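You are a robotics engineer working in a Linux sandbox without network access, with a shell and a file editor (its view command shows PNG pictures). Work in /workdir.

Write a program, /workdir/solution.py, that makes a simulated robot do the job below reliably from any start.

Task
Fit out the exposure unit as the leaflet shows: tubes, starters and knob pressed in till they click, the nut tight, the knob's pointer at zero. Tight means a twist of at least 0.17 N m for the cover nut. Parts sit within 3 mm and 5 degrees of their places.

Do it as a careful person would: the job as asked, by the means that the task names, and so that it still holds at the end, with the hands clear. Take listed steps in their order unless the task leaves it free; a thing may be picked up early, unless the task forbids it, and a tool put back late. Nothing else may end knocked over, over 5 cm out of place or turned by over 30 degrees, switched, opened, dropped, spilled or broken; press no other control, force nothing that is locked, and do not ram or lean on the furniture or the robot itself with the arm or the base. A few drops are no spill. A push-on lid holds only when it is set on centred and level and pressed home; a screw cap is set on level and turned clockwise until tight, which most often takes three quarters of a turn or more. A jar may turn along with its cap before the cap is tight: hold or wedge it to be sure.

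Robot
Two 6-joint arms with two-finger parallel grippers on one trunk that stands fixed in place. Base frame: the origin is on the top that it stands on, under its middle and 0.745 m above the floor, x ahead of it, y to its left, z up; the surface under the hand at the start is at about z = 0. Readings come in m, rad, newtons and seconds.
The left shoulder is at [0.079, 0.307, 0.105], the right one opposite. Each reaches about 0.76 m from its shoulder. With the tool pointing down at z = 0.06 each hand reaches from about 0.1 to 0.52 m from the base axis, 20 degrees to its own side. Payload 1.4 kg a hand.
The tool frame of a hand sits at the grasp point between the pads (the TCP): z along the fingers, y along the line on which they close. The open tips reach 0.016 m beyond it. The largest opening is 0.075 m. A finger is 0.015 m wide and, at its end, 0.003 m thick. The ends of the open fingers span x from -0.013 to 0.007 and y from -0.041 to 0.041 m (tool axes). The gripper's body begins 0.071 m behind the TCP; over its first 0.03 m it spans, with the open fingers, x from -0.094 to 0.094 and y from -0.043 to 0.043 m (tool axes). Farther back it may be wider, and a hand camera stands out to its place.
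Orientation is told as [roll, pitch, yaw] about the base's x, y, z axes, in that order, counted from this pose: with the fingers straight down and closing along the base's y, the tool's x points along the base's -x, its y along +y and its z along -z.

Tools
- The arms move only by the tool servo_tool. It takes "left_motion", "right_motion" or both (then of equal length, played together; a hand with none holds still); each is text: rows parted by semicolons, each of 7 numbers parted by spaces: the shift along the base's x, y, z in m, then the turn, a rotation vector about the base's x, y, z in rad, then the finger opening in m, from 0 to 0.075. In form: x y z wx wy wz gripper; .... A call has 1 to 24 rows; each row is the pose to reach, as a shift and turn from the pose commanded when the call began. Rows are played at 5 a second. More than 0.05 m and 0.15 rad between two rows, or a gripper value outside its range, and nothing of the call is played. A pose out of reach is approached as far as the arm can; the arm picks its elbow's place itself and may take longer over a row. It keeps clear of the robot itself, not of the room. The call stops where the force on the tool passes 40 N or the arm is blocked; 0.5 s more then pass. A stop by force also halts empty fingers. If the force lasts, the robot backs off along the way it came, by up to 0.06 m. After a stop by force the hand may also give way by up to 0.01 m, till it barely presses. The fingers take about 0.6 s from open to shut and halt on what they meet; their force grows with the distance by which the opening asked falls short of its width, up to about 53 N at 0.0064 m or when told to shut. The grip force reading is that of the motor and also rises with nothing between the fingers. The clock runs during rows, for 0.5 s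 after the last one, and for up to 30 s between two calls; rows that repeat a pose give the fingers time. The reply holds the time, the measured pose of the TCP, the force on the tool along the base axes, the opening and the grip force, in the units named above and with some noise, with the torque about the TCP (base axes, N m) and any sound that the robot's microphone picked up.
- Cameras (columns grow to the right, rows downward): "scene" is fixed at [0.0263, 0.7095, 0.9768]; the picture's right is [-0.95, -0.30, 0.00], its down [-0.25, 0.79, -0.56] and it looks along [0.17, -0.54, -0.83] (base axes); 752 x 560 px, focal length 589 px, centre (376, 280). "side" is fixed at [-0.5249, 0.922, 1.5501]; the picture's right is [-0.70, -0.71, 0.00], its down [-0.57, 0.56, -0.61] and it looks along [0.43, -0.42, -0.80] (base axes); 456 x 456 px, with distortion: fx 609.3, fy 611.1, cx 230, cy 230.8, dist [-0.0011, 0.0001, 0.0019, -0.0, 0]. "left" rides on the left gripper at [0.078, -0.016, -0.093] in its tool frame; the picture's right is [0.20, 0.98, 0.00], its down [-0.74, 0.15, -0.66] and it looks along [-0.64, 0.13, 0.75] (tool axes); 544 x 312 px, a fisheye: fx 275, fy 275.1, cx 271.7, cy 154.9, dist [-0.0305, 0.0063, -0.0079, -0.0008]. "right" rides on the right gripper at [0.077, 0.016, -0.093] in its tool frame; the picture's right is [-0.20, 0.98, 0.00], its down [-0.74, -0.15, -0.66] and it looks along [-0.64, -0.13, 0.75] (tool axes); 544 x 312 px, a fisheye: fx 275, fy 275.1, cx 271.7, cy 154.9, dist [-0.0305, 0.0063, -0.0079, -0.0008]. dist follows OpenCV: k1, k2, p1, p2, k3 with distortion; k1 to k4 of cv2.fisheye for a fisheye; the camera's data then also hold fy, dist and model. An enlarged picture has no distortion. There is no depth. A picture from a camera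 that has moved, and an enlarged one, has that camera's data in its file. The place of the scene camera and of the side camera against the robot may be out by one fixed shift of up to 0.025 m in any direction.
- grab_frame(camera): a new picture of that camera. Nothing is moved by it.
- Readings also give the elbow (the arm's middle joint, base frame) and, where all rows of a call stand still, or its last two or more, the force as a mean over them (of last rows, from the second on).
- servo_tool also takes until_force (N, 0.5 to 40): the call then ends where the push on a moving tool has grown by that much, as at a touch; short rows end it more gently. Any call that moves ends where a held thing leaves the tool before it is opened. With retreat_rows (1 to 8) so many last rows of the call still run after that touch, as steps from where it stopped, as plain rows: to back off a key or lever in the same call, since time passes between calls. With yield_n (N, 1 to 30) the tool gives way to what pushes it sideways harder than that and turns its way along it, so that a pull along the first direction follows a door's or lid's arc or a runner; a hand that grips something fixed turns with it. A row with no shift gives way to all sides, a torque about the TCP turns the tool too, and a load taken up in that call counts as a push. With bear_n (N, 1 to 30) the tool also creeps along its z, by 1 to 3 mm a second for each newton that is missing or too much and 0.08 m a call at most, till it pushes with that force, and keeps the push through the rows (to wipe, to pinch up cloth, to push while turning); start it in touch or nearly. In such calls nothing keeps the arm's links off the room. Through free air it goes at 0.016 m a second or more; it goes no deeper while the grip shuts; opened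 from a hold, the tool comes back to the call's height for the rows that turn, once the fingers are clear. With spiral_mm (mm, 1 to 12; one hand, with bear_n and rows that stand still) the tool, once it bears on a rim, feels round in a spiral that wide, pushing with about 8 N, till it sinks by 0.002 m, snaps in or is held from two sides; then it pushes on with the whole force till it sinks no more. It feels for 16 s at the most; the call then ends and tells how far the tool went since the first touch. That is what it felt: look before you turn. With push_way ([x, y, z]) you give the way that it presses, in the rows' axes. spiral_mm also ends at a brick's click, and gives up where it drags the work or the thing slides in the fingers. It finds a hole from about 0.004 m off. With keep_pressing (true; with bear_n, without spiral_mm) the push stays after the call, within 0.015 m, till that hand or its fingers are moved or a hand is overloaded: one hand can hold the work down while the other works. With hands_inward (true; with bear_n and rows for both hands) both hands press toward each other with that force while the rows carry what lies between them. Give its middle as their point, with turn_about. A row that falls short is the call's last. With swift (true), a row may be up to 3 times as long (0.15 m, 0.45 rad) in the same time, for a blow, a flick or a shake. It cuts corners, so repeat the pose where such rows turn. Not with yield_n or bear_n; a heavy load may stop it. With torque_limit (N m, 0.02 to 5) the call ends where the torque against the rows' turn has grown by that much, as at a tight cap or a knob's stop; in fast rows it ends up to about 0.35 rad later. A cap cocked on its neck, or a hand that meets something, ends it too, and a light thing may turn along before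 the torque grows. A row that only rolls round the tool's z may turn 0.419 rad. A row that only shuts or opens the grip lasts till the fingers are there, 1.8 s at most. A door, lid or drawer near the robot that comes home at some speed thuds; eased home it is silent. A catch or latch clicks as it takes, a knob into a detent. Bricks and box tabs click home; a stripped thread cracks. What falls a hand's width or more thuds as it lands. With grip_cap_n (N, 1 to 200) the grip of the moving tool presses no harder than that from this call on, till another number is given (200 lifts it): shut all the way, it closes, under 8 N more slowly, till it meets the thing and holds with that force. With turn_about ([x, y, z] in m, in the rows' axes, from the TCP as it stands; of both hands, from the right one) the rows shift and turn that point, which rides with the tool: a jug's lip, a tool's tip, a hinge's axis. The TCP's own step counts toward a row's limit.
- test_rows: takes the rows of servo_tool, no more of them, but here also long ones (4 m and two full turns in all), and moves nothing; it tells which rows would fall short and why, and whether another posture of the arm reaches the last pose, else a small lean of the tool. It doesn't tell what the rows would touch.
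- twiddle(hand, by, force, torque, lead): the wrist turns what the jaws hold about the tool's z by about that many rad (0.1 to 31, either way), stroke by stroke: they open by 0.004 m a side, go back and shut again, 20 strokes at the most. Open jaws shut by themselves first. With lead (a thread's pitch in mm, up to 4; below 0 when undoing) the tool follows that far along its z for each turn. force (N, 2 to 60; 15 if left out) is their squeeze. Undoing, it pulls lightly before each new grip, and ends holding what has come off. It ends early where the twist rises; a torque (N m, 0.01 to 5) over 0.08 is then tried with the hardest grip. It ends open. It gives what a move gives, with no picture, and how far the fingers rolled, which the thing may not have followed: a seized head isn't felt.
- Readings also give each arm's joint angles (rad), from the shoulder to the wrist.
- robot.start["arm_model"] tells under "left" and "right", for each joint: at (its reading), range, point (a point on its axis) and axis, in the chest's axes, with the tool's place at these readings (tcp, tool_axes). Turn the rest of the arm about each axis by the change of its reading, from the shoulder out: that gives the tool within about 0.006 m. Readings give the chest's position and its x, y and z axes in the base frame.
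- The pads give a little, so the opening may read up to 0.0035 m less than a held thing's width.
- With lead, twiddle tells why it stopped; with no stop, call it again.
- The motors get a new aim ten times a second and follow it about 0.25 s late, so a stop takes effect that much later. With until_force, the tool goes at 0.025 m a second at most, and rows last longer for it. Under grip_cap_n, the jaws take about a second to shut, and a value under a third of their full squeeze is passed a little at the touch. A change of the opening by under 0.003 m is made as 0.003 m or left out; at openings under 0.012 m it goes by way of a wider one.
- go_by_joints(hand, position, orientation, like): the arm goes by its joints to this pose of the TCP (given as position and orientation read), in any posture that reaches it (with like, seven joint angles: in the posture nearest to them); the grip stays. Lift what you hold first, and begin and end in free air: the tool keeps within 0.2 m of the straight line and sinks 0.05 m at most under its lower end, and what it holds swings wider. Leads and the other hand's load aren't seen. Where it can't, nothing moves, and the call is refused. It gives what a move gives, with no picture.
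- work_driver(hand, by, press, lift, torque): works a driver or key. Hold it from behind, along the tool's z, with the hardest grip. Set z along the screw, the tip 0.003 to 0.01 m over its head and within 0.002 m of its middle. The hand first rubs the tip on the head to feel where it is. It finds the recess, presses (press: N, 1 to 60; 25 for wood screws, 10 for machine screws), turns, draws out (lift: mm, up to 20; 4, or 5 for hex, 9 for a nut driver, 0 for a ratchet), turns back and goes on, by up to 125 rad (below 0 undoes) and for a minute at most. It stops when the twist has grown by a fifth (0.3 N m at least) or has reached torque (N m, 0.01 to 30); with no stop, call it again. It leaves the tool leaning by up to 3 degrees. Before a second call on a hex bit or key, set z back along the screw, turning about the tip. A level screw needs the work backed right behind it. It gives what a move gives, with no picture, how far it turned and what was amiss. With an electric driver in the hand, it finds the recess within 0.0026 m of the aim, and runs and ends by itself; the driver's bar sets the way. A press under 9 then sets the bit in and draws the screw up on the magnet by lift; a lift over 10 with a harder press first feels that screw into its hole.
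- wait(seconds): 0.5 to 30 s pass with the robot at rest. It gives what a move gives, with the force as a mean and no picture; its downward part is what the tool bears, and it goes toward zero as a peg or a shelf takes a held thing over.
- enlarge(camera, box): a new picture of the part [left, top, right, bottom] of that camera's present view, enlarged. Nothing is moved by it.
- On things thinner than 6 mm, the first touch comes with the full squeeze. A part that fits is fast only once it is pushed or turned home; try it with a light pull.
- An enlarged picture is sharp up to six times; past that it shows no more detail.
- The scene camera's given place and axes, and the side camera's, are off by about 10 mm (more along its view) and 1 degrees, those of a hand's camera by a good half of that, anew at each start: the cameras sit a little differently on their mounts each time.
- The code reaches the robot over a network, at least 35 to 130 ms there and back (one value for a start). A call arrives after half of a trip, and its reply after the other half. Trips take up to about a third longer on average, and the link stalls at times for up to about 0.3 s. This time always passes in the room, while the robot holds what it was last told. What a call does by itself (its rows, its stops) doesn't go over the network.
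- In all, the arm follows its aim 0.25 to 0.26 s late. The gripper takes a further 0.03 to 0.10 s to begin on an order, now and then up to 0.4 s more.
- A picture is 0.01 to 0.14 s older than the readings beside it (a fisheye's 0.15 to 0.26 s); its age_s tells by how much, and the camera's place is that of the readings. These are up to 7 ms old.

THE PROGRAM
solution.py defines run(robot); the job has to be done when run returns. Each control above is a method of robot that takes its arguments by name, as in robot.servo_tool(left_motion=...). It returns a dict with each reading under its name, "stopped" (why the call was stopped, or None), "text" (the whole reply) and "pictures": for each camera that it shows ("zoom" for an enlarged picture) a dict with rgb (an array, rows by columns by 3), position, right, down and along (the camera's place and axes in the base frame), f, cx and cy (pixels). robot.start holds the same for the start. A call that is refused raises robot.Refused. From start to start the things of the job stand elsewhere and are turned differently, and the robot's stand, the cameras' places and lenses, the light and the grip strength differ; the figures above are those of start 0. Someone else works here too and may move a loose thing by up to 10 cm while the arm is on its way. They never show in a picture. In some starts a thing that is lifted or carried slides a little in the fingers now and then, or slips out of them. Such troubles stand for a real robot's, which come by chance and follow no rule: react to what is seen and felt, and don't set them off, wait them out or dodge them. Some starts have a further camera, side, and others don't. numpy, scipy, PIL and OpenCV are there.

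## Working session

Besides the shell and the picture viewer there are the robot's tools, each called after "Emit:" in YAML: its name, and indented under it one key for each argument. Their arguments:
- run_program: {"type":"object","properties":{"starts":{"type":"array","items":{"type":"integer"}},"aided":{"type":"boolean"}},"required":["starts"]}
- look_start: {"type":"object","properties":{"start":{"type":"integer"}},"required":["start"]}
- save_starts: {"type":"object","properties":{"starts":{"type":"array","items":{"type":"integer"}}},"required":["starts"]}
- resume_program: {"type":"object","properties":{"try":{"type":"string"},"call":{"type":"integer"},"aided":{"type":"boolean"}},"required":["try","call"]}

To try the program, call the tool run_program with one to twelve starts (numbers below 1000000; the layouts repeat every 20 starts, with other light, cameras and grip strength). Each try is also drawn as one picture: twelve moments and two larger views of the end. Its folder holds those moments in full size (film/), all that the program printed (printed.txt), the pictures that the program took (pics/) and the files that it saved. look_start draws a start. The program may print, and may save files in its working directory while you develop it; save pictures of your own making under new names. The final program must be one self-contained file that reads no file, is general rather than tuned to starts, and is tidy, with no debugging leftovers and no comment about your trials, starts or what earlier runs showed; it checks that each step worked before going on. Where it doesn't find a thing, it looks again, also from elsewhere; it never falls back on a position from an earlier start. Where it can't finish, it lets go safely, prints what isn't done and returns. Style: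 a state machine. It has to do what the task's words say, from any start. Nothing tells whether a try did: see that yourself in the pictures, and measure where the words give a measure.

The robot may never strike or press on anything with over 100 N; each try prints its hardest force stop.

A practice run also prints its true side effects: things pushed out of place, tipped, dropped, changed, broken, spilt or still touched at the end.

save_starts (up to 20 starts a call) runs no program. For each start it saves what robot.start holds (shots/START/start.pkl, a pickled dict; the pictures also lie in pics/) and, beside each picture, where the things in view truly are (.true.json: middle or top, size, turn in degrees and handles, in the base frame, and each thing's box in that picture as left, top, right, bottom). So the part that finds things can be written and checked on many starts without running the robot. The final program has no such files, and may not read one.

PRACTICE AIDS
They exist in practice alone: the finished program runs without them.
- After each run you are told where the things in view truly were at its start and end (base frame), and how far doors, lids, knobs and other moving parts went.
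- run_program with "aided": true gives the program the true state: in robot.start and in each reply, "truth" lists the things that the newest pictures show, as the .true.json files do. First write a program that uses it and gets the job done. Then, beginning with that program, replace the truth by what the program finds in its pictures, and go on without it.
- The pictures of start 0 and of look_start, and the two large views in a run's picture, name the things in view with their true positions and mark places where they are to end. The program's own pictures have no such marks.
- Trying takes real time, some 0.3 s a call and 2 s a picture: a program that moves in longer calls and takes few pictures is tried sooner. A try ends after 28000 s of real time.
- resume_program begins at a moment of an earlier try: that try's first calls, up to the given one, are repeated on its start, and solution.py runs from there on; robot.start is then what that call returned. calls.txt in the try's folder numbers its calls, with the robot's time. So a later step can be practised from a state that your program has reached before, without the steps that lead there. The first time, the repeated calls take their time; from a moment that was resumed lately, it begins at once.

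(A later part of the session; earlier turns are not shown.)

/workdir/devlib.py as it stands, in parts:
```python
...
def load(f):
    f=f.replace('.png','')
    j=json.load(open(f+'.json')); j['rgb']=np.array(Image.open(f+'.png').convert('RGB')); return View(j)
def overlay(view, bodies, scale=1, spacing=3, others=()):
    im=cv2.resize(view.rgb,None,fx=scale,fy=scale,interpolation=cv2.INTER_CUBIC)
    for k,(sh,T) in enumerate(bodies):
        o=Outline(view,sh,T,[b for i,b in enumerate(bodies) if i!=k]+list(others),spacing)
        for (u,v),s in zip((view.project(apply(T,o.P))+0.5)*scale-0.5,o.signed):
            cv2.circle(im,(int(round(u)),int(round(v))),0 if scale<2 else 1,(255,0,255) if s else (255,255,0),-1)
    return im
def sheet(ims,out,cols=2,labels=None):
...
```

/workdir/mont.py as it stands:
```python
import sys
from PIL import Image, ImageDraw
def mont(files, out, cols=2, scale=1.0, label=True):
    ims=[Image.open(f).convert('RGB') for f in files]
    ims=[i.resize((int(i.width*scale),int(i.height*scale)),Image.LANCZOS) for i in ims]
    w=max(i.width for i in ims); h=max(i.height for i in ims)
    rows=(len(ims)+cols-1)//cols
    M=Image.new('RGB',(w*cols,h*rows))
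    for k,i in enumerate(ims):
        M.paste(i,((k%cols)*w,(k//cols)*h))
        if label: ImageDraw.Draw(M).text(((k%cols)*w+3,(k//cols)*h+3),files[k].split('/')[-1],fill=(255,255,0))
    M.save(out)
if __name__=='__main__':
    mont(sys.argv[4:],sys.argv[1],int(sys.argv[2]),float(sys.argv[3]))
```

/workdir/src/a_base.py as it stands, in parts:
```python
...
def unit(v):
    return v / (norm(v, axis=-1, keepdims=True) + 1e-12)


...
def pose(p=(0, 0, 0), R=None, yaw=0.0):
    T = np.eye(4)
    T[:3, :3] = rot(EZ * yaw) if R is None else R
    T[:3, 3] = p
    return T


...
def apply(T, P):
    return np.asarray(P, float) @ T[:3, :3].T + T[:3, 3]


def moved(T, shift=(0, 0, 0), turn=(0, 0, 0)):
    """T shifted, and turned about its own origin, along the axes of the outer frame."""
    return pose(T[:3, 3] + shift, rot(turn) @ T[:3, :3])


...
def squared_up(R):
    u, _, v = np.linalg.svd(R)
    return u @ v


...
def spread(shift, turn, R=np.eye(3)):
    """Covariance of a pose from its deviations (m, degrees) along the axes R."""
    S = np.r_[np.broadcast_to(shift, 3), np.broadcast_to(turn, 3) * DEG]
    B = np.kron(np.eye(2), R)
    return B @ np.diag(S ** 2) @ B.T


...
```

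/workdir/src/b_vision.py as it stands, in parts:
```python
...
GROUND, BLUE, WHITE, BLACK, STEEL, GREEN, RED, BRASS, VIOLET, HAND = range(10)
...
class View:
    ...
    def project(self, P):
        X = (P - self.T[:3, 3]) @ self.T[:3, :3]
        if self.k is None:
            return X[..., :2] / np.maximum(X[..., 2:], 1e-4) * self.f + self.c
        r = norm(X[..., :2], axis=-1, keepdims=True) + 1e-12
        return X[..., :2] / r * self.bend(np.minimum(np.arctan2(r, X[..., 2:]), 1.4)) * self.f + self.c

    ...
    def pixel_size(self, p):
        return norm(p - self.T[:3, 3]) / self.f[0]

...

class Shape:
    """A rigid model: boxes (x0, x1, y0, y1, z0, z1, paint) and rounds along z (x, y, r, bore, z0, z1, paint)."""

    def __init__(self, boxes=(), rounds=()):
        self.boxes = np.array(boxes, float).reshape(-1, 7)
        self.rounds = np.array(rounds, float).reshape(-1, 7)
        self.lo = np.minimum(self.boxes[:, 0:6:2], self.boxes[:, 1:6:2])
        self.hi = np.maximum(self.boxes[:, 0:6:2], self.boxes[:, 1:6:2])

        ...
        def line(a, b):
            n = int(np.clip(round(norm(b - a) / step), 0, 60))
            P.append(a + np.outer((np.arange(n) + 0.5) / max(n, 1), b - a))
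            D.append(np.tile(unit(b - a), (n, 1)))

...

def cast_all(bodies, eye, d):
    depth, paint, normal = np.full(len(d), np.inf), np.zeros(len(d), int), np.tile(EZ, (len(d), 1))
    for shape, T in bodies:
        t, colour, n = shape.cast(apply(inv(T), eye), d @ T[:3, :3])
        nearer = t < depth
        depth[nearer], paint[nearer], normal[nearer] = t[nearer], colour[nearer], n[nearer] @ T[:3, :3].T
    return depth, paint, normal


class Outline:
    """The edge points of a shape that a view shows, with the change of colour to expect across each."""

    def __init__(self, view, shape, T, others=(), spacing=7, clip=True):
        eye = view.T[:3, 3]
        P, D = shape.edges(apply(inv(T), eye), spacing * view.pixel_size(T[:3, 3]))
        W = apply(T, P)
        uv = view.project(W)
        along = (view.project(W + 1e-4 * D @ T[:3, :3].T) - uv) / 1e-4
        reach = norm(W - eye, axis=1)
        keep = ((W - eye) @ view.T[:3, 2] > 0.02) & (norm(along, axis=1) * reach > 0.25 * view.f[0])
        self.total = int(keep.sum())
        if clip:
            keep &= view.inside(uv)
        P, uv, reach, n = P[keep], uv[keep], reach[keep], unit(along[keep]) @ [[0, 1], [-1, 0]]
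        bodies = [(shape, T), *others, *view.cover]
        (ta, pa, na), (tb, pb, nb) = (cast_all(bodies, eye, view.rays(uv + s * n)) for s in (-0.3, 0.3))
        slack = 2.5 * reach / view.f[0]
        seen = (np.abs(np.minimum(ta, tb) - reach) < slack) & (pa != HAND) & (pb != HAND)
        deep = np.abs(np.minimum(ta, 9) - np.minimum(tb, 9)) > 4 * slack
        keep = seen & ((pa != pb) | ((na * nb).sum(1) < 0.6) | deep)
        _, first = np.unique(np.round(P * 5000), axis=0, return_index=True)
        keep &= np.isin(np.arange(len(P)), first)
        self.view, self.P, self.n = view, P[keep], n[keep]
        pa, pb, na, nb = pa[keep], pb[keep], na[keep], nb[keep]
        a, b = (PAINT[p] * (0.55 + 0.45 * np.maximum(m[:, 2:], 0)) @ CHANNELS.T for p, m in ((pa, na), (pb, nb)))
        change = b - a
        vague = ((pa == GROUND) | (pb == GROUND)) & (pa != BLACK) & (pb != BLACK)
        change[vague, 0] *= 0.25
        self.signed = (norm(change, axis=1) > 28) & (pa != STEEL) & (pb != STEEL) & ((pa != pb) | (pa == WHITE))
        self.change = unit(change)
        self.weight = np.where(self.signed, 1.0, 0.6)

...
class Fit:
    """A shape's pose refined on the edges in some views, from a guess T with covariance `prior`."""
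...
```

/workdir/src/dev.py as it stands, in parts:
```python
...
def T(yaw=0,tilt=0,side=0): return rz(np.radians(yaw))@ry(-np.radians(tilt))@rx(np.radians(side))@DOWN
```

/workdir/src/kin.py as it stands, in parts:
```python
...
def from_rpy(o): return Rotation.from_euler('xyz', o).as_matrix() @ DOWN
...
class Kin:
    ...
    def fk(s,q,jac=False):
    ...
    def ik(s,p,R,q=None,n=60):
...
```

```bash
cd /workdir && ls runs/005_start5/pics | grep png; cat exp3.py; python3 mont.py pics/m.png 4 0.7 runs/005_start5/pics/0*_zoom.png
```

```text
000_left.png
000_right.png
000_scene.png
000_side.png
003_zoom.png
005_zoom.png
008_zoom.png
011_zoom.png
014_zoom.png
016_zoom.png
018_zoom.png
021_zoom.png
023_zoom.png
025_zoom.png
028_zoom.png
031_zoom.png
034_zoom.png
036_zoom.png
039_zoom.png
045_zoom.png
046_zoom.png
050_zoom.png
051_zoom.png
def run(robot):
    D=Dev(robot)
    def look(h,X,yaw,tilt,back,box):
        R=T(yaw,tilt); s=1 if h=='left' else -1
        p=np.array(X)-R@(np.array([0.078,-0.016*s,-0.093])+back*np.array([-0.5,0.1*s,0.86]))
        D.goto(h,p,R,it=1)
        r=D.call('enlarge',camera=h,box=box)
    B=[116,0,428,312]; C=[182,10,362,190]
    D.goto('left',[0.3,0.3,0.14],T(0,10))
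    for g in (0.075,0.03,0.0):
        D.shift('left',[0,0,0],grip=g,hold=3)
        D.call('enlarge',camera='left',box=[162,60,382,280])
    D.shift('left',[0,0,0],grip=0.075,hold=3)
    nut=D.thing('cover nut')[0]['centre']; st=D.thing('lamp starter')
    look('right',nut,60,0,0.2,C); look('right',nut,110,0,0.2,C);
    look('right',st[1]['centre'],30,5,0.2,C)
    look('right',D.thing('timer knob')[0]['centre'],30,5,0.2,C)
    look('right',D.thing('reflector')[0]['centre'],10,15,0.27,B)
    look('right',D.thing('reflector')[0]['centre'],70,15,0.27,B)
    look('right',D.thing('timer cover')[0]['centre'],60,25,0.24,B)
    look('right',D.thing('timer cover')[0]['centre'],20,25,0.24,B)
    D.goto('right',[0.25,-0.1,0.16],T(60,20))
    look('left',D.thing('framed pane')[0]['centre'],30,20,0.3,B)
    look('left',D.thing('framed pane')[0]['centre'],60,20,0.3,B)
    look('left',[0.27,0.575,0.03],90,10,0.24,B)
    look('left',[0.27,0.5,0.03],10,10,0.22,B)
    D.goto('left',[0.22,0.16,0.1],T(0,0),it=2)
    D.goto('right',[0.22,-0.02,0.10],T(90,30),it=2)
    D.call('enlarge',camera='right',box=B)
    D.call('enlarge',camera='left',box=B)
    D.goto('left',[0.22,0.16,0.1],T(-90,0),it=2)
    D.call('enlarge',camera='right',box=B)
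    D.call('enlarge',camera='left',box=B)
    D.save()
```

View /workdir/pics/m.png

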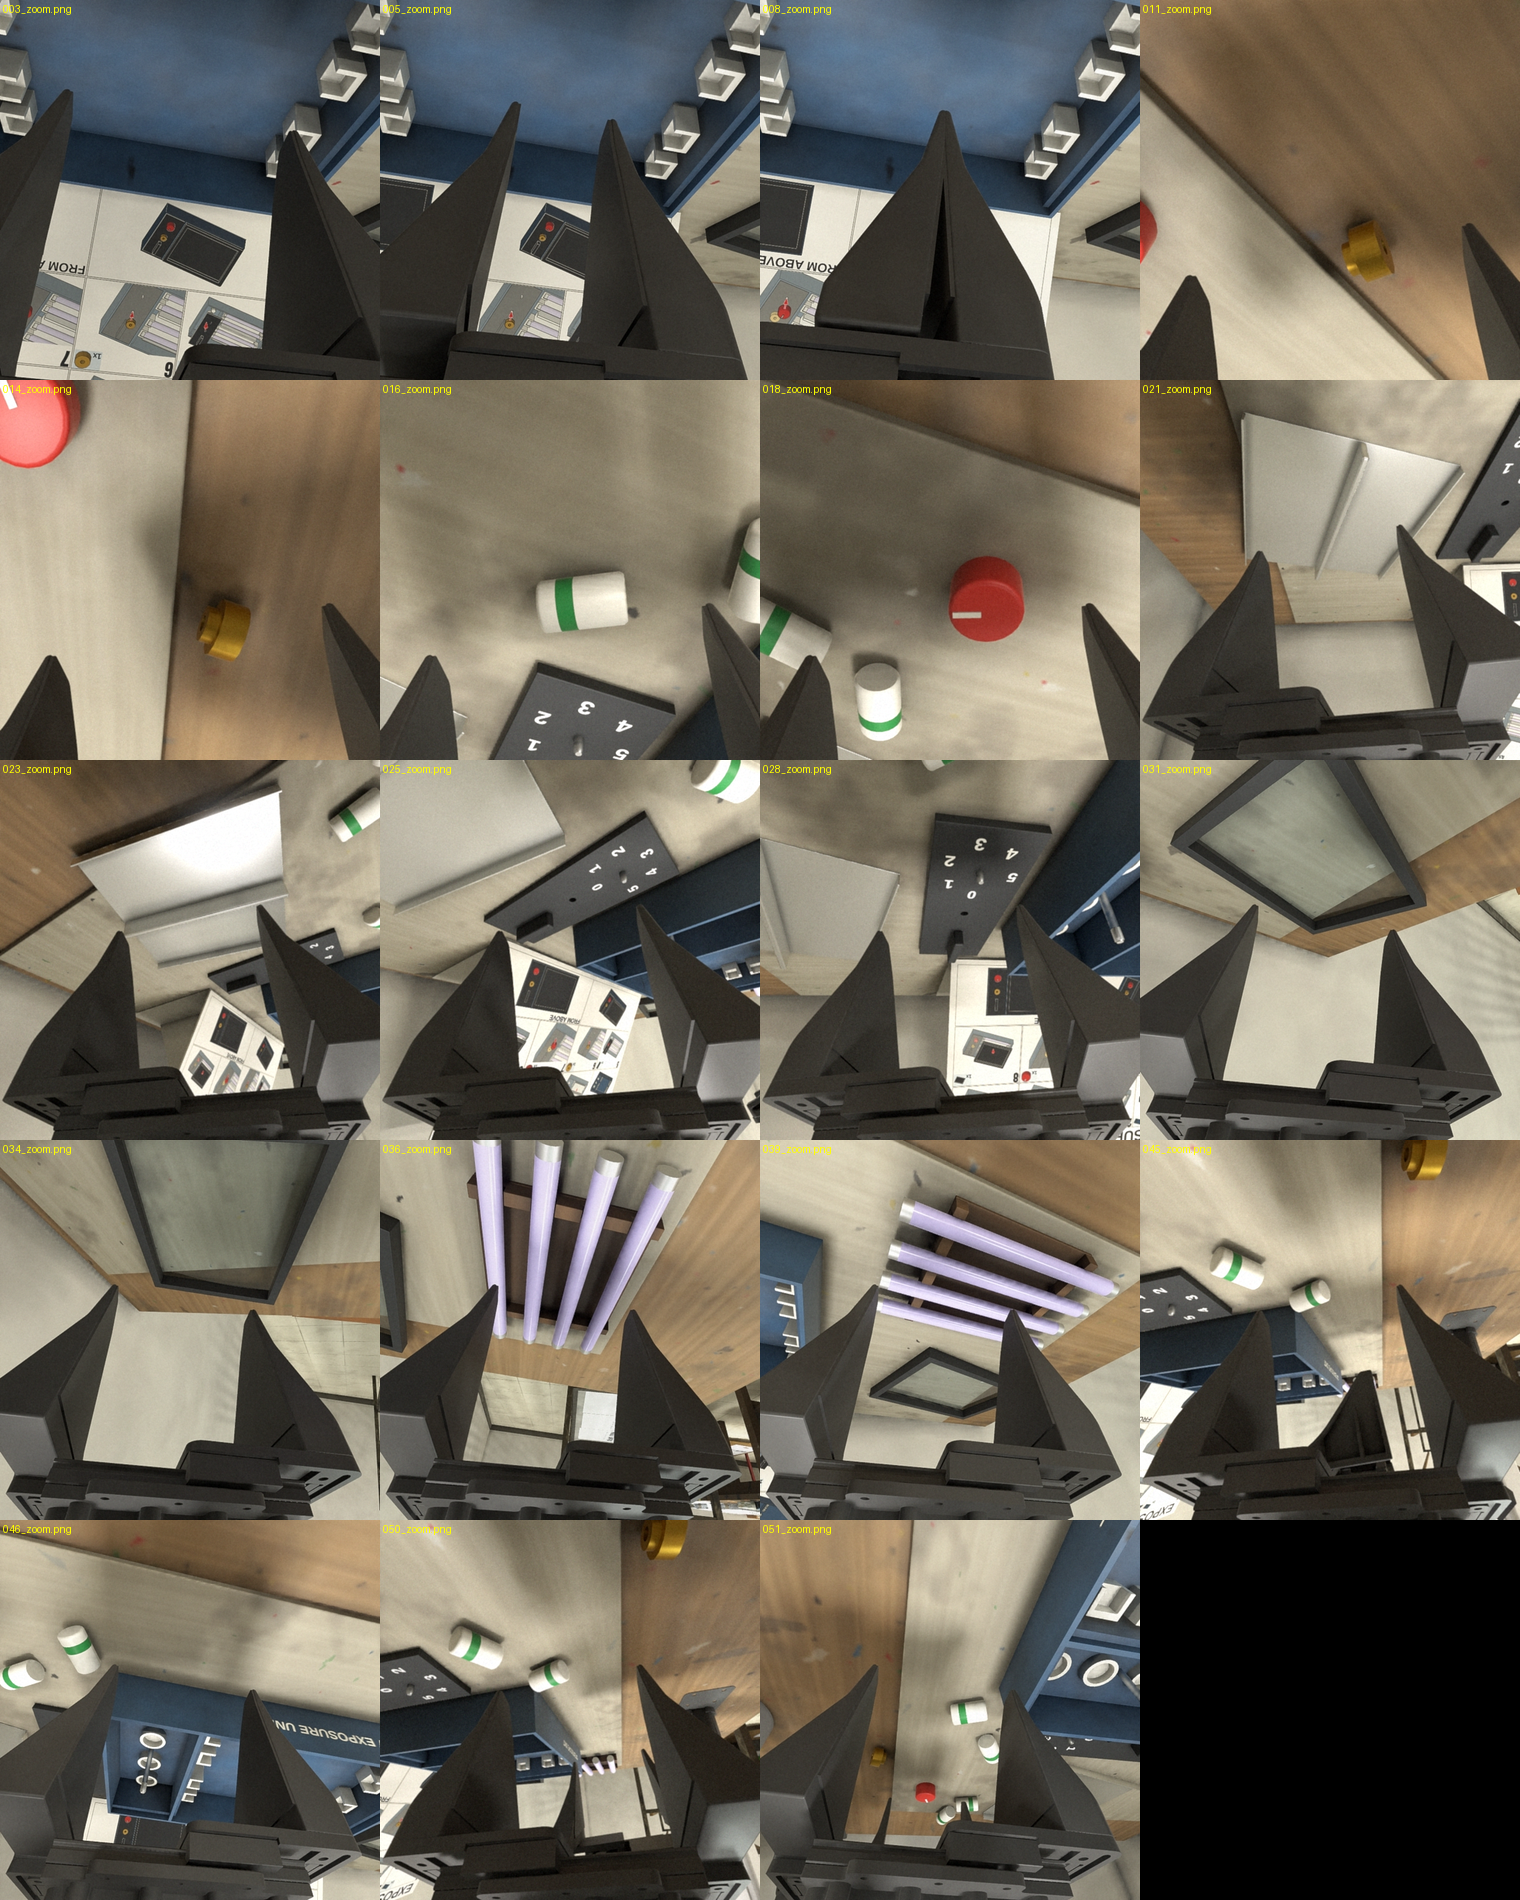

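```bash
cd /workdir && cat > t1.py <<'EOF'
exec(open('/workdir/devlib.py').read())
sys.path.insert(0,'src'); import kin
for s in (0,9):
    st=pickle.load(open(f'shots/{s}/start.pkl','rb'))
    for h in ('left','right'):
        m=st['arm_model'][h]
        if s==0 and h=='left': print(m)
        K=kin.Kin(m,np.array(st['chest position']))
        p,R,Jm,Ps,As=K.fk(np.zeros(6),True)
        print(s,h,st['chest position'],'\n',np.c_[Ps,As],p,R.ravel())
for run,s in (('004_start0',0),('004_start9',9),('006_start16',16)):
  st=pickle.load(open(f'shots/{s}/start.pkl','rb')); log=pickle.load(open(f'runs/{run}/log.pkl','rb'))
  for h in ('left','right'):
    K=kin.Kin(st['arm_model'][h],np.array(st['chest position']))
    cmd=pose(st[h+'_position'],kin.from_rpy(st[h+'_orientation'])); L=[];Tq=[]
    for e in log:
        if h+'_motion' in e['args']:
            row=np.array(e['args'][h+'_motion'].split(';')[-1].split(),float); cmd=moved(cmd,row[:3],row[3:6])
            if e['stopped'] or 'reach' in e['text']: break
            q=np.array(e[h+'_joint angles'])[kin.J]
            tool=pose(e[h+'_position'],kin.from_rpy(e[h+'_orientation']))
            q,_=K.ik(tool[:3,3],tool[:3,:3],q); qc,_=K.ik(cmd[:3,3],cmd[:3,:3],q)
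            Jm=K.fk(q,True)[2]
            L.append(qc-q); Tq.append(Jm.T@np.r_[e[h+'_wrist_force'],e[h+'_wrist_torque']])
    L=np.array(L);Tq=np.array(Tq)
    if len(L)<5: continue
    print(run,h,len(L))
    for j in range(6):
        a=np.polyfit(L[:,j],Tq[:,j],1); print('  j',j+1,a,np.std(np.polyval(a,L[:,j])-Tq[:,j]),L[:,j].min().round(4),L[:,j].max().round(4))
EOF
python3 t1.py
```

```text
{'at': [-0.37158, 0.49288, 0.0, 1.25297, 1.38893, 1.57272, -0.35168], 'range': [[-2.58309, 3.01942], [-1.53589, 2.05949], [0.0, 0.0], [0.03491, 3.05433], [-1.53589, 1.53589], [0.03491, 3.10669], [-2.05949, 2.05949]], 'point': [[0.06, 0.3, -0.0409], [0.0786, 0.3072, 0.0], [0.0786, 0.3072, 0.0], [0.1951, 0.3526, 0.2326], [0.4296, 0.444, 0.249], [0.4669, 0.4585, 0.1753], [0.4302, 0.4443, 0.1397]], 'axis': [[0.0, 0.0, -1.0], [-0.363, 0.9318, 0.0], [0.0, 0.0, 0.0], [-0.363, 0.9318, 0.0], [-0.363, 0.9318, 0.0], [0.9318, 0.363, 0.0067], [-0.0056, -0.0042, 1.0]], 'slides': [False, False, False, False, False, False, False], 'tcp': [0.387, 0.444, 0.0085], 'tool_axes': [[-0.9998, -0.0198, -0.0056], [-0.0198, 0.9998, 0.0041], [0.0056, 0.0042, -1.0]]}
0 left [-0.0001, 0.0001, 0.1049] 
 [[ 0.0599  0.3001  0.064   0.      0.     -1.    ]
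 [ 0.0798  0.3001  0.1049  0.0001  1.      0.    ]
 [ 0.0799  0.3001  0.369   0.0001  1.      0.    ]
 [ 0.02    0.3001  0.614   0.0001  1.      0.    ]
 [-0.0196  0.3001  0.6879 -1.      0.0001  0.0001]
 [ 0.02    0.2648  0.6879  0.0001  1.      0.    ]] [0.0639 0.1338 0.688 ] [ 1.      0.0001 -0.0001 -0.0001 -0.     -1.     -0.0001  1.     -0.    ]
0 right [-0.0001, 0.0001, 0.1049] 
 [[ 0.0599 -0.2999  0.064   0.      0.      1.    ]
 [ 0.0799 -0.2999  0.1049  0.      1.      0.    ]
 [ 0.0799 -0.2999  0.369   0.      1.     -0.    ]
 [ 0.0199 -0.2999  0.614   0.      1.      0.    ]
 [-0.0196 -0.2999  0.688   1.     -0.     -0.0001]
 [ 0.02   -0.2646  0.688   0.0001  1.     -0.0001]] [ 0.064  -0.1336  0.688 ] [ 1.     -0.      0.0001 -0.0001 -0.0001  1.     -0.     -1.     -0.0001]
9 left [0.0001, -0.0002, 0.105] 
 [[ 0.0601  0.2998  0.0641  0.      0.     -1.    ]
 [ 0.0801  0.2998  0.105   0.      1.      0.    ]
 [ 0.0801  0.2998  0.369   0.      1.     -0.    ]
 [ 0.0201  0.2998  0.614   0.      1.     -0.    ]
 [-0.0194  0.2997  0.6879 -1.      0.     -0.0001]
 [ 0.0202  0.2645  0.688  -0.      1.     -0.0001]] [0.0642 0.1334 0.688 ] [ 1.     -0.      0.      0.      0.0001 -1.      0.      1.      0.0001]
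9 right [0.0001, -0.0002, 0.105] 
 [[ 0.0601 -0.3002  0.0641  0.      0.      1.    ]
 [ 0.0801 -0.3002  0.105  -0.      1.      0.    ]
 [ 0.08   -0.3001  0.3691 -0.      1.      0.    ]
 [ 0.0201 -0.3002  0.6141 -0.      1.     -0.    ]
 [-0.0194 -0.3002  0.688   1.      0.      0.    ]
 [ 0.0201 -0.2649  0.688  -0.0001  1.      0.    ]] [ 0.0641 -0.1338  0.688 ] [ 1.     -0.     -0.0001  0.0001  0.      1.     -0.     -1.      0.    ]
004_start0 left 19
  j 1 [-5.7487 -0.0293] 0.14951989277977837 -0.0102 0.0102
  j 2 [25.5944  0.0558] 0.16023437639918797 -0.0134 0.0221
  j 3 [-46.5782  -0.0451] 0.29655604978685735 -0.0336 0.0235
  j 4 [17.3727  0.108 ] 0.5305404243025258 -0.0215 0.023
  j 5 [-0.8829 -0.0037] 0.09518307544936883 -0.0241 0.0238
  j 6 [-1.7006 -0.003 ] 0.0704848036688617 -0.0279 0.0288
004_start0 right 42
  j 1 [-1.0862 -0.0468] 0.16006079982486754 -0.0055 0.0104
  j 2 [19.1401 -0.0024] 0.20005659805548062 -0.0232 0.0224
  j 3 [-49.9046   0.0908] 0.3019403312224944 -0.0286 0.0171
  j 4 [3.6187 0.0698] 0.46160981145329 -0.018 0.0265
  j 5 [-1.6027  0.0345] 0.0837754265353251 -0.0253 0.0218
  j 6 [-3.2661 -0.0022] 0.05246354236803884 -0.0213 0.0265
004_start9 left 19
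  j 1 [-23.3311   0.014 ] 0.1943890912993189 -0.0072 0.0062
  j 2 [20.9868  0.1184] 0.15869270836323746 -0.0252 0.0263
  j 3 [-51.9272  -0.0293] 0.17294496810251406 -0.0287 0.0203
  j 4 [20.5922  0.1537] 0.5776950912268494 -0.0206 0.0205
  j 5 [-1.5511  0.0036] 0.1167063908172718 -0.0234 0.0242
  j 6 [-0.7095 -0.0088] 0.078911021461773 -0.0203 0.0207
004_start9 right 42
  j 1 [-19.6061  -0.0299] 0.1538985136146572 -0.0106 0.0109
  j 2 [16.0862 -0.0279] 0.20691128158328076 -0.0267 0.019
  j 3 [-54.415   -0.0228] 0.15501525155155224 -0.0226 0.0226
  j 4 [10.4989  0.1791] 0.4644875513602591 -0.0185 0.0262
  j 5 [-0.7989  0.0176] 0.08353231981626102 -0.0232 0.0213
  j 6 [-3.8202  0.0146] 0.03539566134041476 -0.0291 0.03
```

```bash
cd /workdir
python3 - <<'EOF'
exec(open('/workdir/devlib.py').read())
ims=[]
for n in (3,5,8):
    v=load(f'runs/005_start5/pics/{n:03d}_zoom')
    im=(255*(v.rgb/255.)**0.55).astype(np.uint8).copy()
    for k in range(0,544,50):
        cv2.line(im,(k,0),(k,6),(255,0,0)); cv2.line(im,(0,k),(6,k),(255,0,0))
    ims.append(im)
sheet(ims,'pics/m.png',3)
log=pickle.load(open('runs/005_start5/log.pkl','rb'))
for e in log[:9]: print(e['n'],e['call'],e['state']['left_grip_width'],e['pictures'])
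EOF
```

```text
1 servo_tool 0.0749 {}
2 servo_tool 0.0749 {}
3 enlarge 0.0749 {'zoom': {'position': array([0.2078, 0.2805, 0.2208]), 'right': array([-0.2007,  0.9784, -0.049 ]), 'down': array([0.6155, 0.1648, 0.7708]), 'along': array([ 0.7622,  0.1245, -0.6352]), 'f': 586.4, 'cx': 270.9, 'cy': 230.0, 'age_s': 0.199}}
4 servo_tool 0.03 {}
5 enlarge 0.03 {'zoom': {'position': array([0.2078, 0.2805, 0.2207]), 'right': array([-0.201 ,  0.9785, -0.0459]), 'down': array([0.6149, 0.1625, 0.7717]), 'along': array([ 0.7626,  0.1269, -0.6343]), 'f': 586.4, 'cx': 270.9, 'cy': 230.0, 'age_s': 0.197}}
6 servo_tool 0.0 {}
7 enlarge 0.0 {'zoom': {'position': array([0.2078, 0.2805, 0.2207]), 'right': array([-0.2015,  0.9784, -0.0465]), 'down': array([0.6154, 0.1634, 0.7711]), 'along': array([ 0.7621,  0.1267, -0.635 ]), 'f': 586.4, 'cx': 270.9, 'cy': 230.0, 'age_s': 0.195}}
8 servo_tool 0.0749 {}
9 servo_tool 0.0749 {}
```

View /workdir/pics/m.png

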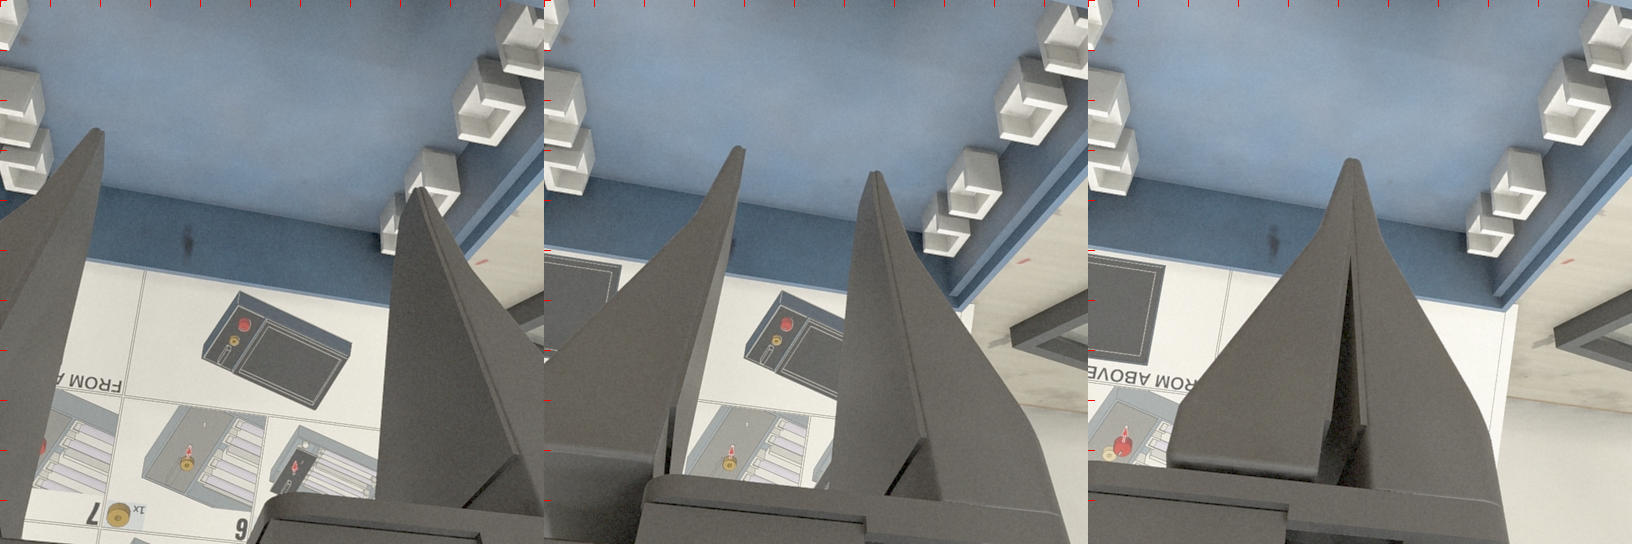

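```bash
cd /workdir && python3 - <<'EOF'
exec(open('/workdir/devlib.py').read())
ims=[]
for n,cs in ((3,((99,128),(419,187))),(5,((196,146),(332,171))),(8,((265,158),))):
    v=load(f'runs/005_start5/pics/{n:03d}_zoom')
    im=(255*(v.rgb/255.)**0.55).astype(np.uint8).copy()
    for u,w in cs:
        c=cv2.resize(im[w-10:w+110,u-45:u+45],None,fx=4,fy=4,interpolation=cv2.INTER_CUBIC)
        for k in range(0,480,40):
            cv2.line(c,(k,0),(k,6),(255,0,0)); cv2.line(c,(0,k),(6,k),(255,0,0))
        ims.append(c)
sheet(ims,'pics/m.png',5)
EOF
```

```text
(no output)
```

View /workdir/pics/m.png

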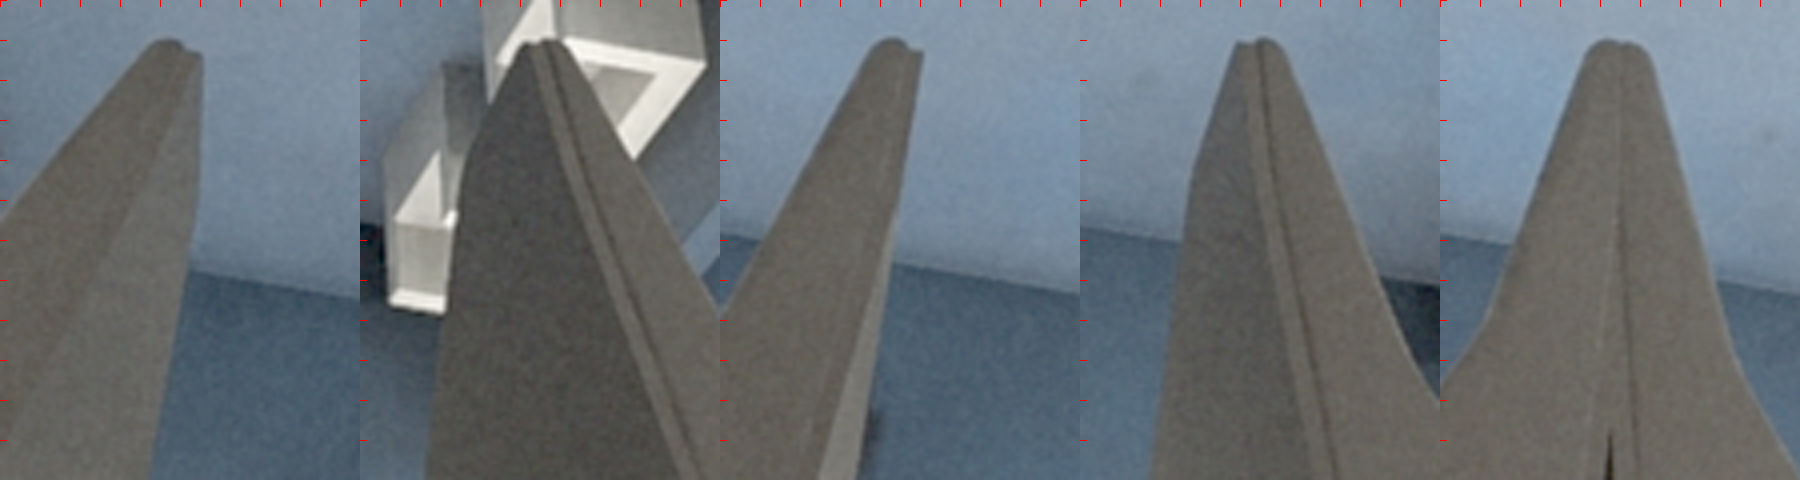

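```bash
cd /workdir && cat > t2.py <<'EOF'
exec(open('/workdir/devlib.py').read())
from scipy.optimize import least_squares
M=pose((0.0776,-0.016,-0.0933),squared_up(np.array([(0.2032,0.9791,0),(-0.7397,0.1536,-0.6551),(-0.6415,0.133,0.7555)]).T))
log=pickle.load(open('runs/005_start5/log.pkl','rb')); sys.path.insert(0,'src'); import kin
S=log[2]['state']; tool=pose(S['left_position'],kin.from_rpy(S['left_orientation']))
v=load('runs/005_start5/pics/003_zoom'); v.T=inv(tool)@v.T; print(gap(v.T,M))
def tri(obs,name):
    def res(x): return np.concatenate([v.project(np.array([x[0],x[3]+s*(g/2+x[1]),x[2]]))-np.array(uv) for s,g,uv in obs]+[[x[3]*1]])
    r=least_squares(res,[0,0,0,0]); print(name,r.x*1000,r.fun.round(1))
tri([(-1,.075,(104.75,131)),(1,.075,(416,187.75)),(-1,.03,(202,148.75)),(1,.03,(326.5,171.5))],'front inner')
tri([(-1,.075,(103.5,168)),(1,.075,(399.75,220)),(-1,.03,(195.25,186)),(1,.03,(315.25,203.5))],'back inner')
tri([(1,.075,(514,456)),(1,.03,(375,438)),(1,0,(272,426)),(-1,0,(240,421)),(-1,.03,(126,407))],'pad base')
tri([(1,0,(293,232)),(-1,0,(232,229)),(1,.03,(366,253)),(-1,.03,(162,212))],'outer kink')
tri([(1,0,(402,436)),(-1,0,(90,404)),(1,.03,(494,440))],'outer shoulder')
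EOF
python3 t2.py; python3 mont.py pics/m.png 3 1 $(ls runs/006_start16/pics/*zoom.png | head -6); cat exp4.py
```

```text
[-0.0002  0.0003  0.0003  0.0007 -0.0025  0.002 ]
front inner [ 0.0593  0.037  22.2674 -1.1667] [-0.6  1.6 -0.1 -1.7  0.3  0.7  0.5 -0.7 -0. ]
back inner [-11.2649   0.229   23.2601  -1.2529] [-0.6  1.8 -0.  -1.8  0.4 -1.1  0.1  1.  -0. ]
pad base [  3.504    2.5205 -48.6724  -2.9221] [ 2.6 -3.  -1.8 -0.9 -0.2 -0.2 -3.3  0.9  2.7  2.9 -0. ]
outer kink [ 0.311   6.2125 -3.6159 -1.22  ] [ 1.4  4.3  2.3 -2.  -1.2 -5.8 -2.5  3.4 -0. ]
outer shoulder [  0.6638  23.3378 -46.0903  -2.8309] [ 0.1 -1.   0.4 -3.9 -0.6  5.3 -0. ]
def run(robot):
    D=Dev(robot)
    cam=robot.start['pictures']['scene']['position']
    def aim(p,axis,sign):
        v=cam-np.array(p); v/=np.linalg.norm(v); z=np.array([0,0,-1.0]); z=z-v*(z@v); z/=np.linalg.norm(z)
        if axis==1: y=sign*v; x=np.cross(y,z)
        else: x=sign*v; y=np.cross(z,x)
        return np.array([x,y,z]).T
    p=np.array([0.25,0.5,0.2])
    D.goto('left',[0.25,0.45,0.16],T(30,15))
    D.goto('left',p,aim(p,1,1),it=3)
    D.zoom_at('scene',p+[0,0,0.06],(80,60))
    p=np.array([0.2,0.55,0.2])
    D.goto('left',p,T(70,30))
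    D.goto('left',p,aim(p,0,-1),it=3)
    D.zoom_at('scene',p+[0,0,0.04],(63,47))
    D.shift('left',[0,0,0],grip=0.02,hold=3)
    D.zoom_at('scene',p+[0,0,0.04],(63,47))
    D.save()
```

View /workdir/pics/m.png

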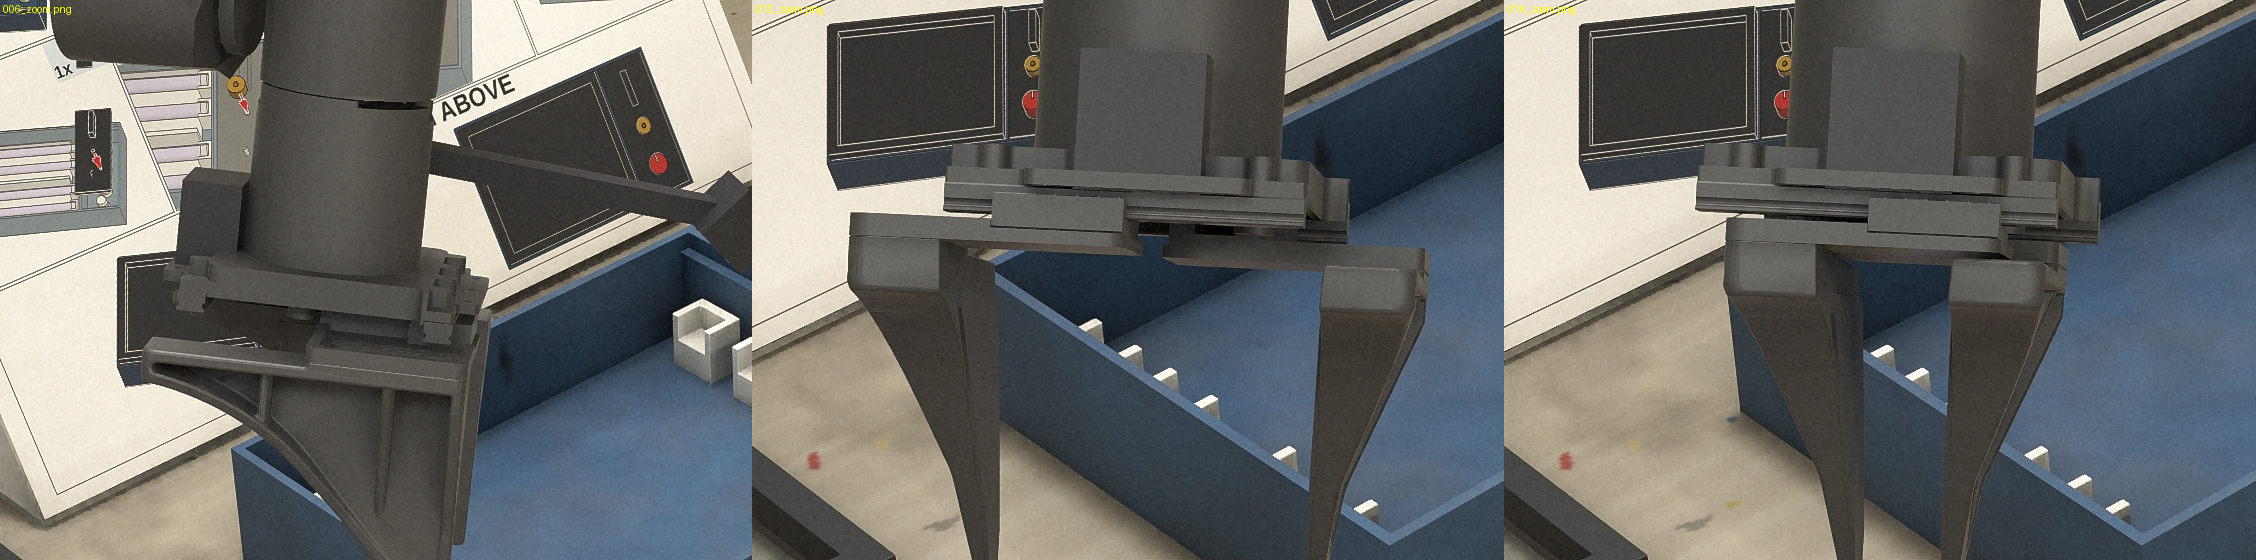

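```bash
cd /workdir && python3 - <<'EOF'
s=open('src/b_vision.py').read()
a=s.index('class Shape:'); b=s.index('def cast_all')
new='''def box(x0, x1, y0, y1, z0, z1, paint):
    return wedge(z0, (x0, x1, y0, y1), z1, (x0, x1, y0, y1), paint)


def wedge(z0, section0, z1, section1, paint):
    """The block between two level rectangles (x0, x1, y0, y1): its eight corners and its paint."""
    levels = sorted([(z0, section0), (z1, section1)])
    return [(x, y, z) for z, s in levels for x in sorted(s[:2]) for y in sorted(s[2:])], paint


class Shape:
    """A rigid model made of blocks and of rounds along z (x, y, radius, bore, z0, z1, paint)."""

    FACES = np.array([(0, 1, 2), (4, 6, 5), (0, 4, 1), (2, 3, 6), (0, 2, 4), (1, 5, 3)])
    EDGES = np.array([(a, a | bit) for a in range(8) for bit in (1, 2, 4) if not a & bit])

    def __init__(self, blocks=(), rounds=()):
        self.corners = np.array([corners for corners, _ in blocks], float).reshape(-1, 8, 3)
        self.paints = np.array([paint for _, paint in blocks], int)
        self.rounds = np.array(rounds, float).reshape(-1, 7)
        a, b, c = (self.corners[:, self.FACES[:, k]] for k in range(3))
        self.normals = unit(np.cross(b - a, c - a))
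        self.offsets = (self.normals * a).sum(2)
        self.points = self.edges(np.zeros(3), lambda at: np.full(len(at), 0.004))[0]
        self.lo, self.hi = self.points.min(0), self.points.max(0)

    @staticmethod
    def passing(eye, d, centres, radii):
        """The pairs of a ray and a ball that it passes through."""
        to = centres - eye
        return np.nonzero((to ** 2).sum(1) - (d @ to.T) ** 2 < radii ** 2)

    def block_hits(self, eye, d):
        centres = self.corners.mean(1)
        ray, k = self.passing(eye, d, centres, norm(self.corners - centres[:, None], axis=2).max(1))
        rate = np.einsum("pfi,pi->pf", self.normals[k], d[ray])
        t = (self.offsets - self.normals @ eye)[k] / np.where(rate == 0, 1e-12, rate)
        enter = np.where(rate < 0, t, -np.inf)
        hit = enter.max(1) <= np.where(rate < 0, np.inf, t).min(1)
        ray, k, enter = ray[hit], k[hit], enter[hit]
        yield ray, enter.max(1), self.paints[k], self.normals[k, enter.argmax(1)]

    def round_hits(self, eye, d):
        x, y, r, _, z0, z1, _ = self.rounds.T
        ray, k = self.passing(eye, d, np.c_[x, y, (z0 + z1) / 2], np.hypot(r, (z1 - z0) / 2))
        x, y, r, bore, z0, z1, paint = self.rounds[k].T
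        flat, rise, e = d[ray] * (1, 1, 0), d[ray, 2] + 1e-12, np.c_[eye[0] - x, eye[1] - y, 0 * x]
        a, b = (flat ** 2).sum(1) + 1e-12, (flat * e).sum(1)
        for radius, side in ((r, 1), (bore, -1)):
            root = b * b - a * ((e * e).sum(1) - radius ** 2)
            t = (-b - side * np.sqrt(np.abs(root))) / a
            hit = (root > 0) & (eye[2] + t * rise > z0) & (eye[2] + t * rise < z1)
            yield ray[hit], t[hit], paint[hit], side * unit(e + t[:, None] * flat)[hit]
        t = (np.where(rise < 0, z1, z0) - eye[2]) / rise
        off = norm(e + t[:, None] * flat, axis=1)
        hit = (off < r) & (off >= bore)
        yield ray[hit], t[hit], paint[hit], -np.sign(rise[hit])[:, None] * EZ

    def hits(self, eye, d):
        """All that the rays d from eye meet: the ray's number, depth, paint and surface normal."""
        if len(self.corners):
            yield from self.block_hits(eye, d)
        if len(self.rounds):
            yield from self.round_hits(eye, d)

    def edges(self, eye, step):
        """Points and directions on all that may show as an edge from eye; step(points) gives their spacing."""
        lines, P, D = [self.corners[:, self.EDGES].reshape(-1, 2, 3)], [], []
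        for x, y, r, bore, z0, z1, _ in self.rounds:
            for radius, z in itertools.product((r, bore)[:1 + (bore > 0)], (z0, z1)):
                count = np.clip(2 * np.pi * radius / step(np.array([[x, y, z]]))[0], 8, 48)
                a = np.linspace(0, 2 * np.pi, int(count), endpoint=False)
                P.append(np.c_[x + radius * np.cos(a), y + radius * np.sin(a), np.full(len(a), z)])
                D.append(np.c_[-np.sin(a), np.cos(a), 0 * a])
            e = eye[:2] - (x, y)
            for side in (-1, 1):
                a = np.arctan2(e[1], e[0]) + side * np.arccos(r / max(norm(e), r))
                lines.append([[(x + r * np.cos(a), y + r * np.sin(a), z) for z in (z0, z1)]])
        start, end = np.concatenate(lines).transpose(1, 0, 2)
        counts = np.minimum(np.rint(norm(end - start, axis=1) / step((start + end) / 2)), 90).astype(int)
        line = np.repeat(np.arange(len(counts)), counts)
        share = (np.arange(len(line)) - (counts.cumsum() - counts)[line] + 0.5) / counts[line]
        P.append(start[line] + share[:, None] * (end - start)[line])
        D.append(unit(end - start)[line])
        return np.vstack(P), np.vstack(D)


def cast(bodies, eye, d):
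    """Depth, paint and surface normal of what the rays d from eye meet first among the (shape, pose) pairs."""
    depth, paint, normal = np.full(len(d), np.inf), np.zeros(len(d), int), np.tile(EZ, (len(d), 1))
    for shape, T in bodies:
        for ray, t, colour, n in shape.hits(apply(inv(T), eye), d @ T[:3, :3]):
            nearer = np.flatnonzero((t > 0) & (t < depth[ray]))
            k = nearer[np.argsort(-t[nearer])]
            depth[ray[k]], paint[ray[k]], normal[ray[k]] = t[k], colour[k], n[k] @ T[:3, :3].T
    return depth, paint, normal


'''
c=s.index('class Outline:')
s=s[:a]+new+s[c:]
s=s.replace('''        P, D = shape.edges(apply(inv(T), eye), spacing * view.pixel_size(T[:3, 3]))
''','''        P, D = shape.edges(apply(inv(T), eye), lambda at: spacing * view.pixel_size(apply(T, at)))
''').replace('cast_all(','cast(').replace("return norm(p - self.T[:3, 3]) / self.f[0]","return norm(p - self.T[:3, 3], axis=-1) / self.f[0]")
open('src/b_vision.py','w').write(s)
EOF
cat > src/c_models.py <<'EOF'
# ---------------------------------------------------------------- the kit and the hand
# The world frame is the unit's: its origin is the unit's middle on the board's top, x points away from the robot.

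TABLE = -0.009
FLOOR, RIM, LEDGE = 0.006, 0.055, 0.047
LAMP_BAY, TIMER_BAY = 0.041, -0.122
HOLDERS, SOCKETS = (-0.067, -0.029, 0.029, 0.067), (-0.069, -0.024, 0.024, 0.069)


def unit_shape():
    blocks = [box(-0.1, 0.1, -0.165, 0.165, 0, FLOOR, BLUE), box(-0.096, 0.096, -0.083, -0.079, FLOOR, RIM, BLUE),
              box(-0.096, 0.096, -0.079, -0.074, FLOOR, LEDGE, BLUE), box(-0.096, 0.096, 0.156, 0.161, FLOOR, LEDGE, BLUE)]
    for s in (-1, 1):
        blocks += [box(s * 0.096, s * 0.1, -0.165, 0.165, 0, RIM, BLUE), box(-0.1, 0.1, s * 0.161, s * 0.165, 0, RIM, BLUE),
                   box(s * 0.089, s * 0.096, -0.161, -0.083, FLOOR, LEDGE, BLUE)]
        mouth, end, back = LAMP_BAY + s * np.array([0.094, 0.1073, 0.112])
        for x in HOLDERS:
            blocks += [box(x - 0.012, x + 0.012, mouth, back, FLOOR, 0.0194, WHITE),
                       box(x - 0.012, x + 0.012, end, back, FLOOR, 0.0318, WHITE)]
            blocks += [box(x + k * 0.0085, x + k * 0.012, mouth, back, FLOOR, 0.0318, WHITE) for k in (-1, 1)]
    rounds = [(0, TIMER_BAY, 0.003, 0, FLOOR, 0.066, STEEL)]
    for x in SOCKETS:
        rounds += [(x, TIMER_BAY, 0.0145, 0.0111, FLOOR, 0.016, WHITE), (x, TIMER_BAY, 0.0111, 0, FLOOR, 0.008, WHITE)]
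    return Shape(blocks, rounds)


UNIT = unit_shape()

TIP, FRONT = 0.016, 0.006
FINGER_SECTIONS = [(0, 0.0113, 0, 0.003), (0.026, 0.036, 0, 0.0062), (0.044, 0.053, 0.001, 0.0135),
                   (0.058, 0.072, 0.002, 0.019), (0.066, 0.098, 0.0025, 0.0233), (0.085, 0.098, 0.0025, 0.024)]


def finger_blocks(opening, paint, pieces=5):
    """Both fingers in the tool frame, from their sections (height over the tip, width, inner and outer face)."""
    blocks = []
    for side in (-1, 1):
        cuts = [(TIP - h, (FRONT - width, FRONT, side * (opening / 2 + inner), side * (opening / 2 + outer)))
                for h, width, inner, outer in FINGER_SECTIONS[:pieces + 1]]
        blocks += [wedge(*a, *b, paint) for a, b in zip(cuts, cuts[1:])]
    return blocks
EOF
cat > t3.py <<'EOF'
exec(open('/workdir/devlib.py').read())
sys.path.insert(0,'src'); import kin
log=pickle.load(open('runs/005_start5/log.pkl','rb'))
S=log[2]['state']; tool=pose(S['left_position'],kin.from_rpy(S['left_orientation']))
ims=[]
for n,g in ((3,.075),(5,.03),(8,0)):
    v=load(f'runs/005_start5/pics/{n:03d}_zoom'); v.T=inv(tool)@v.T
    sh=Shape(finger_blocks(g,BLACK))
    t0=time.time()
    f=Fit([v],sh,pose((-0.006,-0.001,0.0065)),spread(0.002,0.4),widths=(4,2,1,1)); print(gap(f.T,pose()),f.support,f.points,time.time()-t0)
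    v.rgb=(255*(v.rgb/255.)**0.55).astype(np.uint8)
    ims.append(overlay(v,[(sh,f.T)]))
v=load('runs/003_start10/pics/022_zoom'); T=pickle.load(open('/tmp/Ts.pkl','rb'))[2] if os.path.exists('/tmp/Ts.pkl') else pose((.38,.05,.009))
t0=time.time(); f=Fit([v],UNIT,T,spread(0.01,2)); print(time.time()-t0,f.support,f.points)
sheet(ims,'pics/m.png',3)
EOF
python3 t3.py
```

```text
[-0.0044 -0.0024  0.0036  0.0057 -0.0069 -0.007 ] 0.4186432821293361 260 0.03185844421386719
[-0.006  -0.0009  0.0065  0.0106  0.0003 -0.    ] 0.30221328889291926 319 0.043965816497802734
[-0.0056 -0.0019  0.0067  0.0014 -0.0023 -0.0019] 0.3182572408821497 275 0.06109905242919922
0.19916343688964844 0.7340554250001454 1140
```

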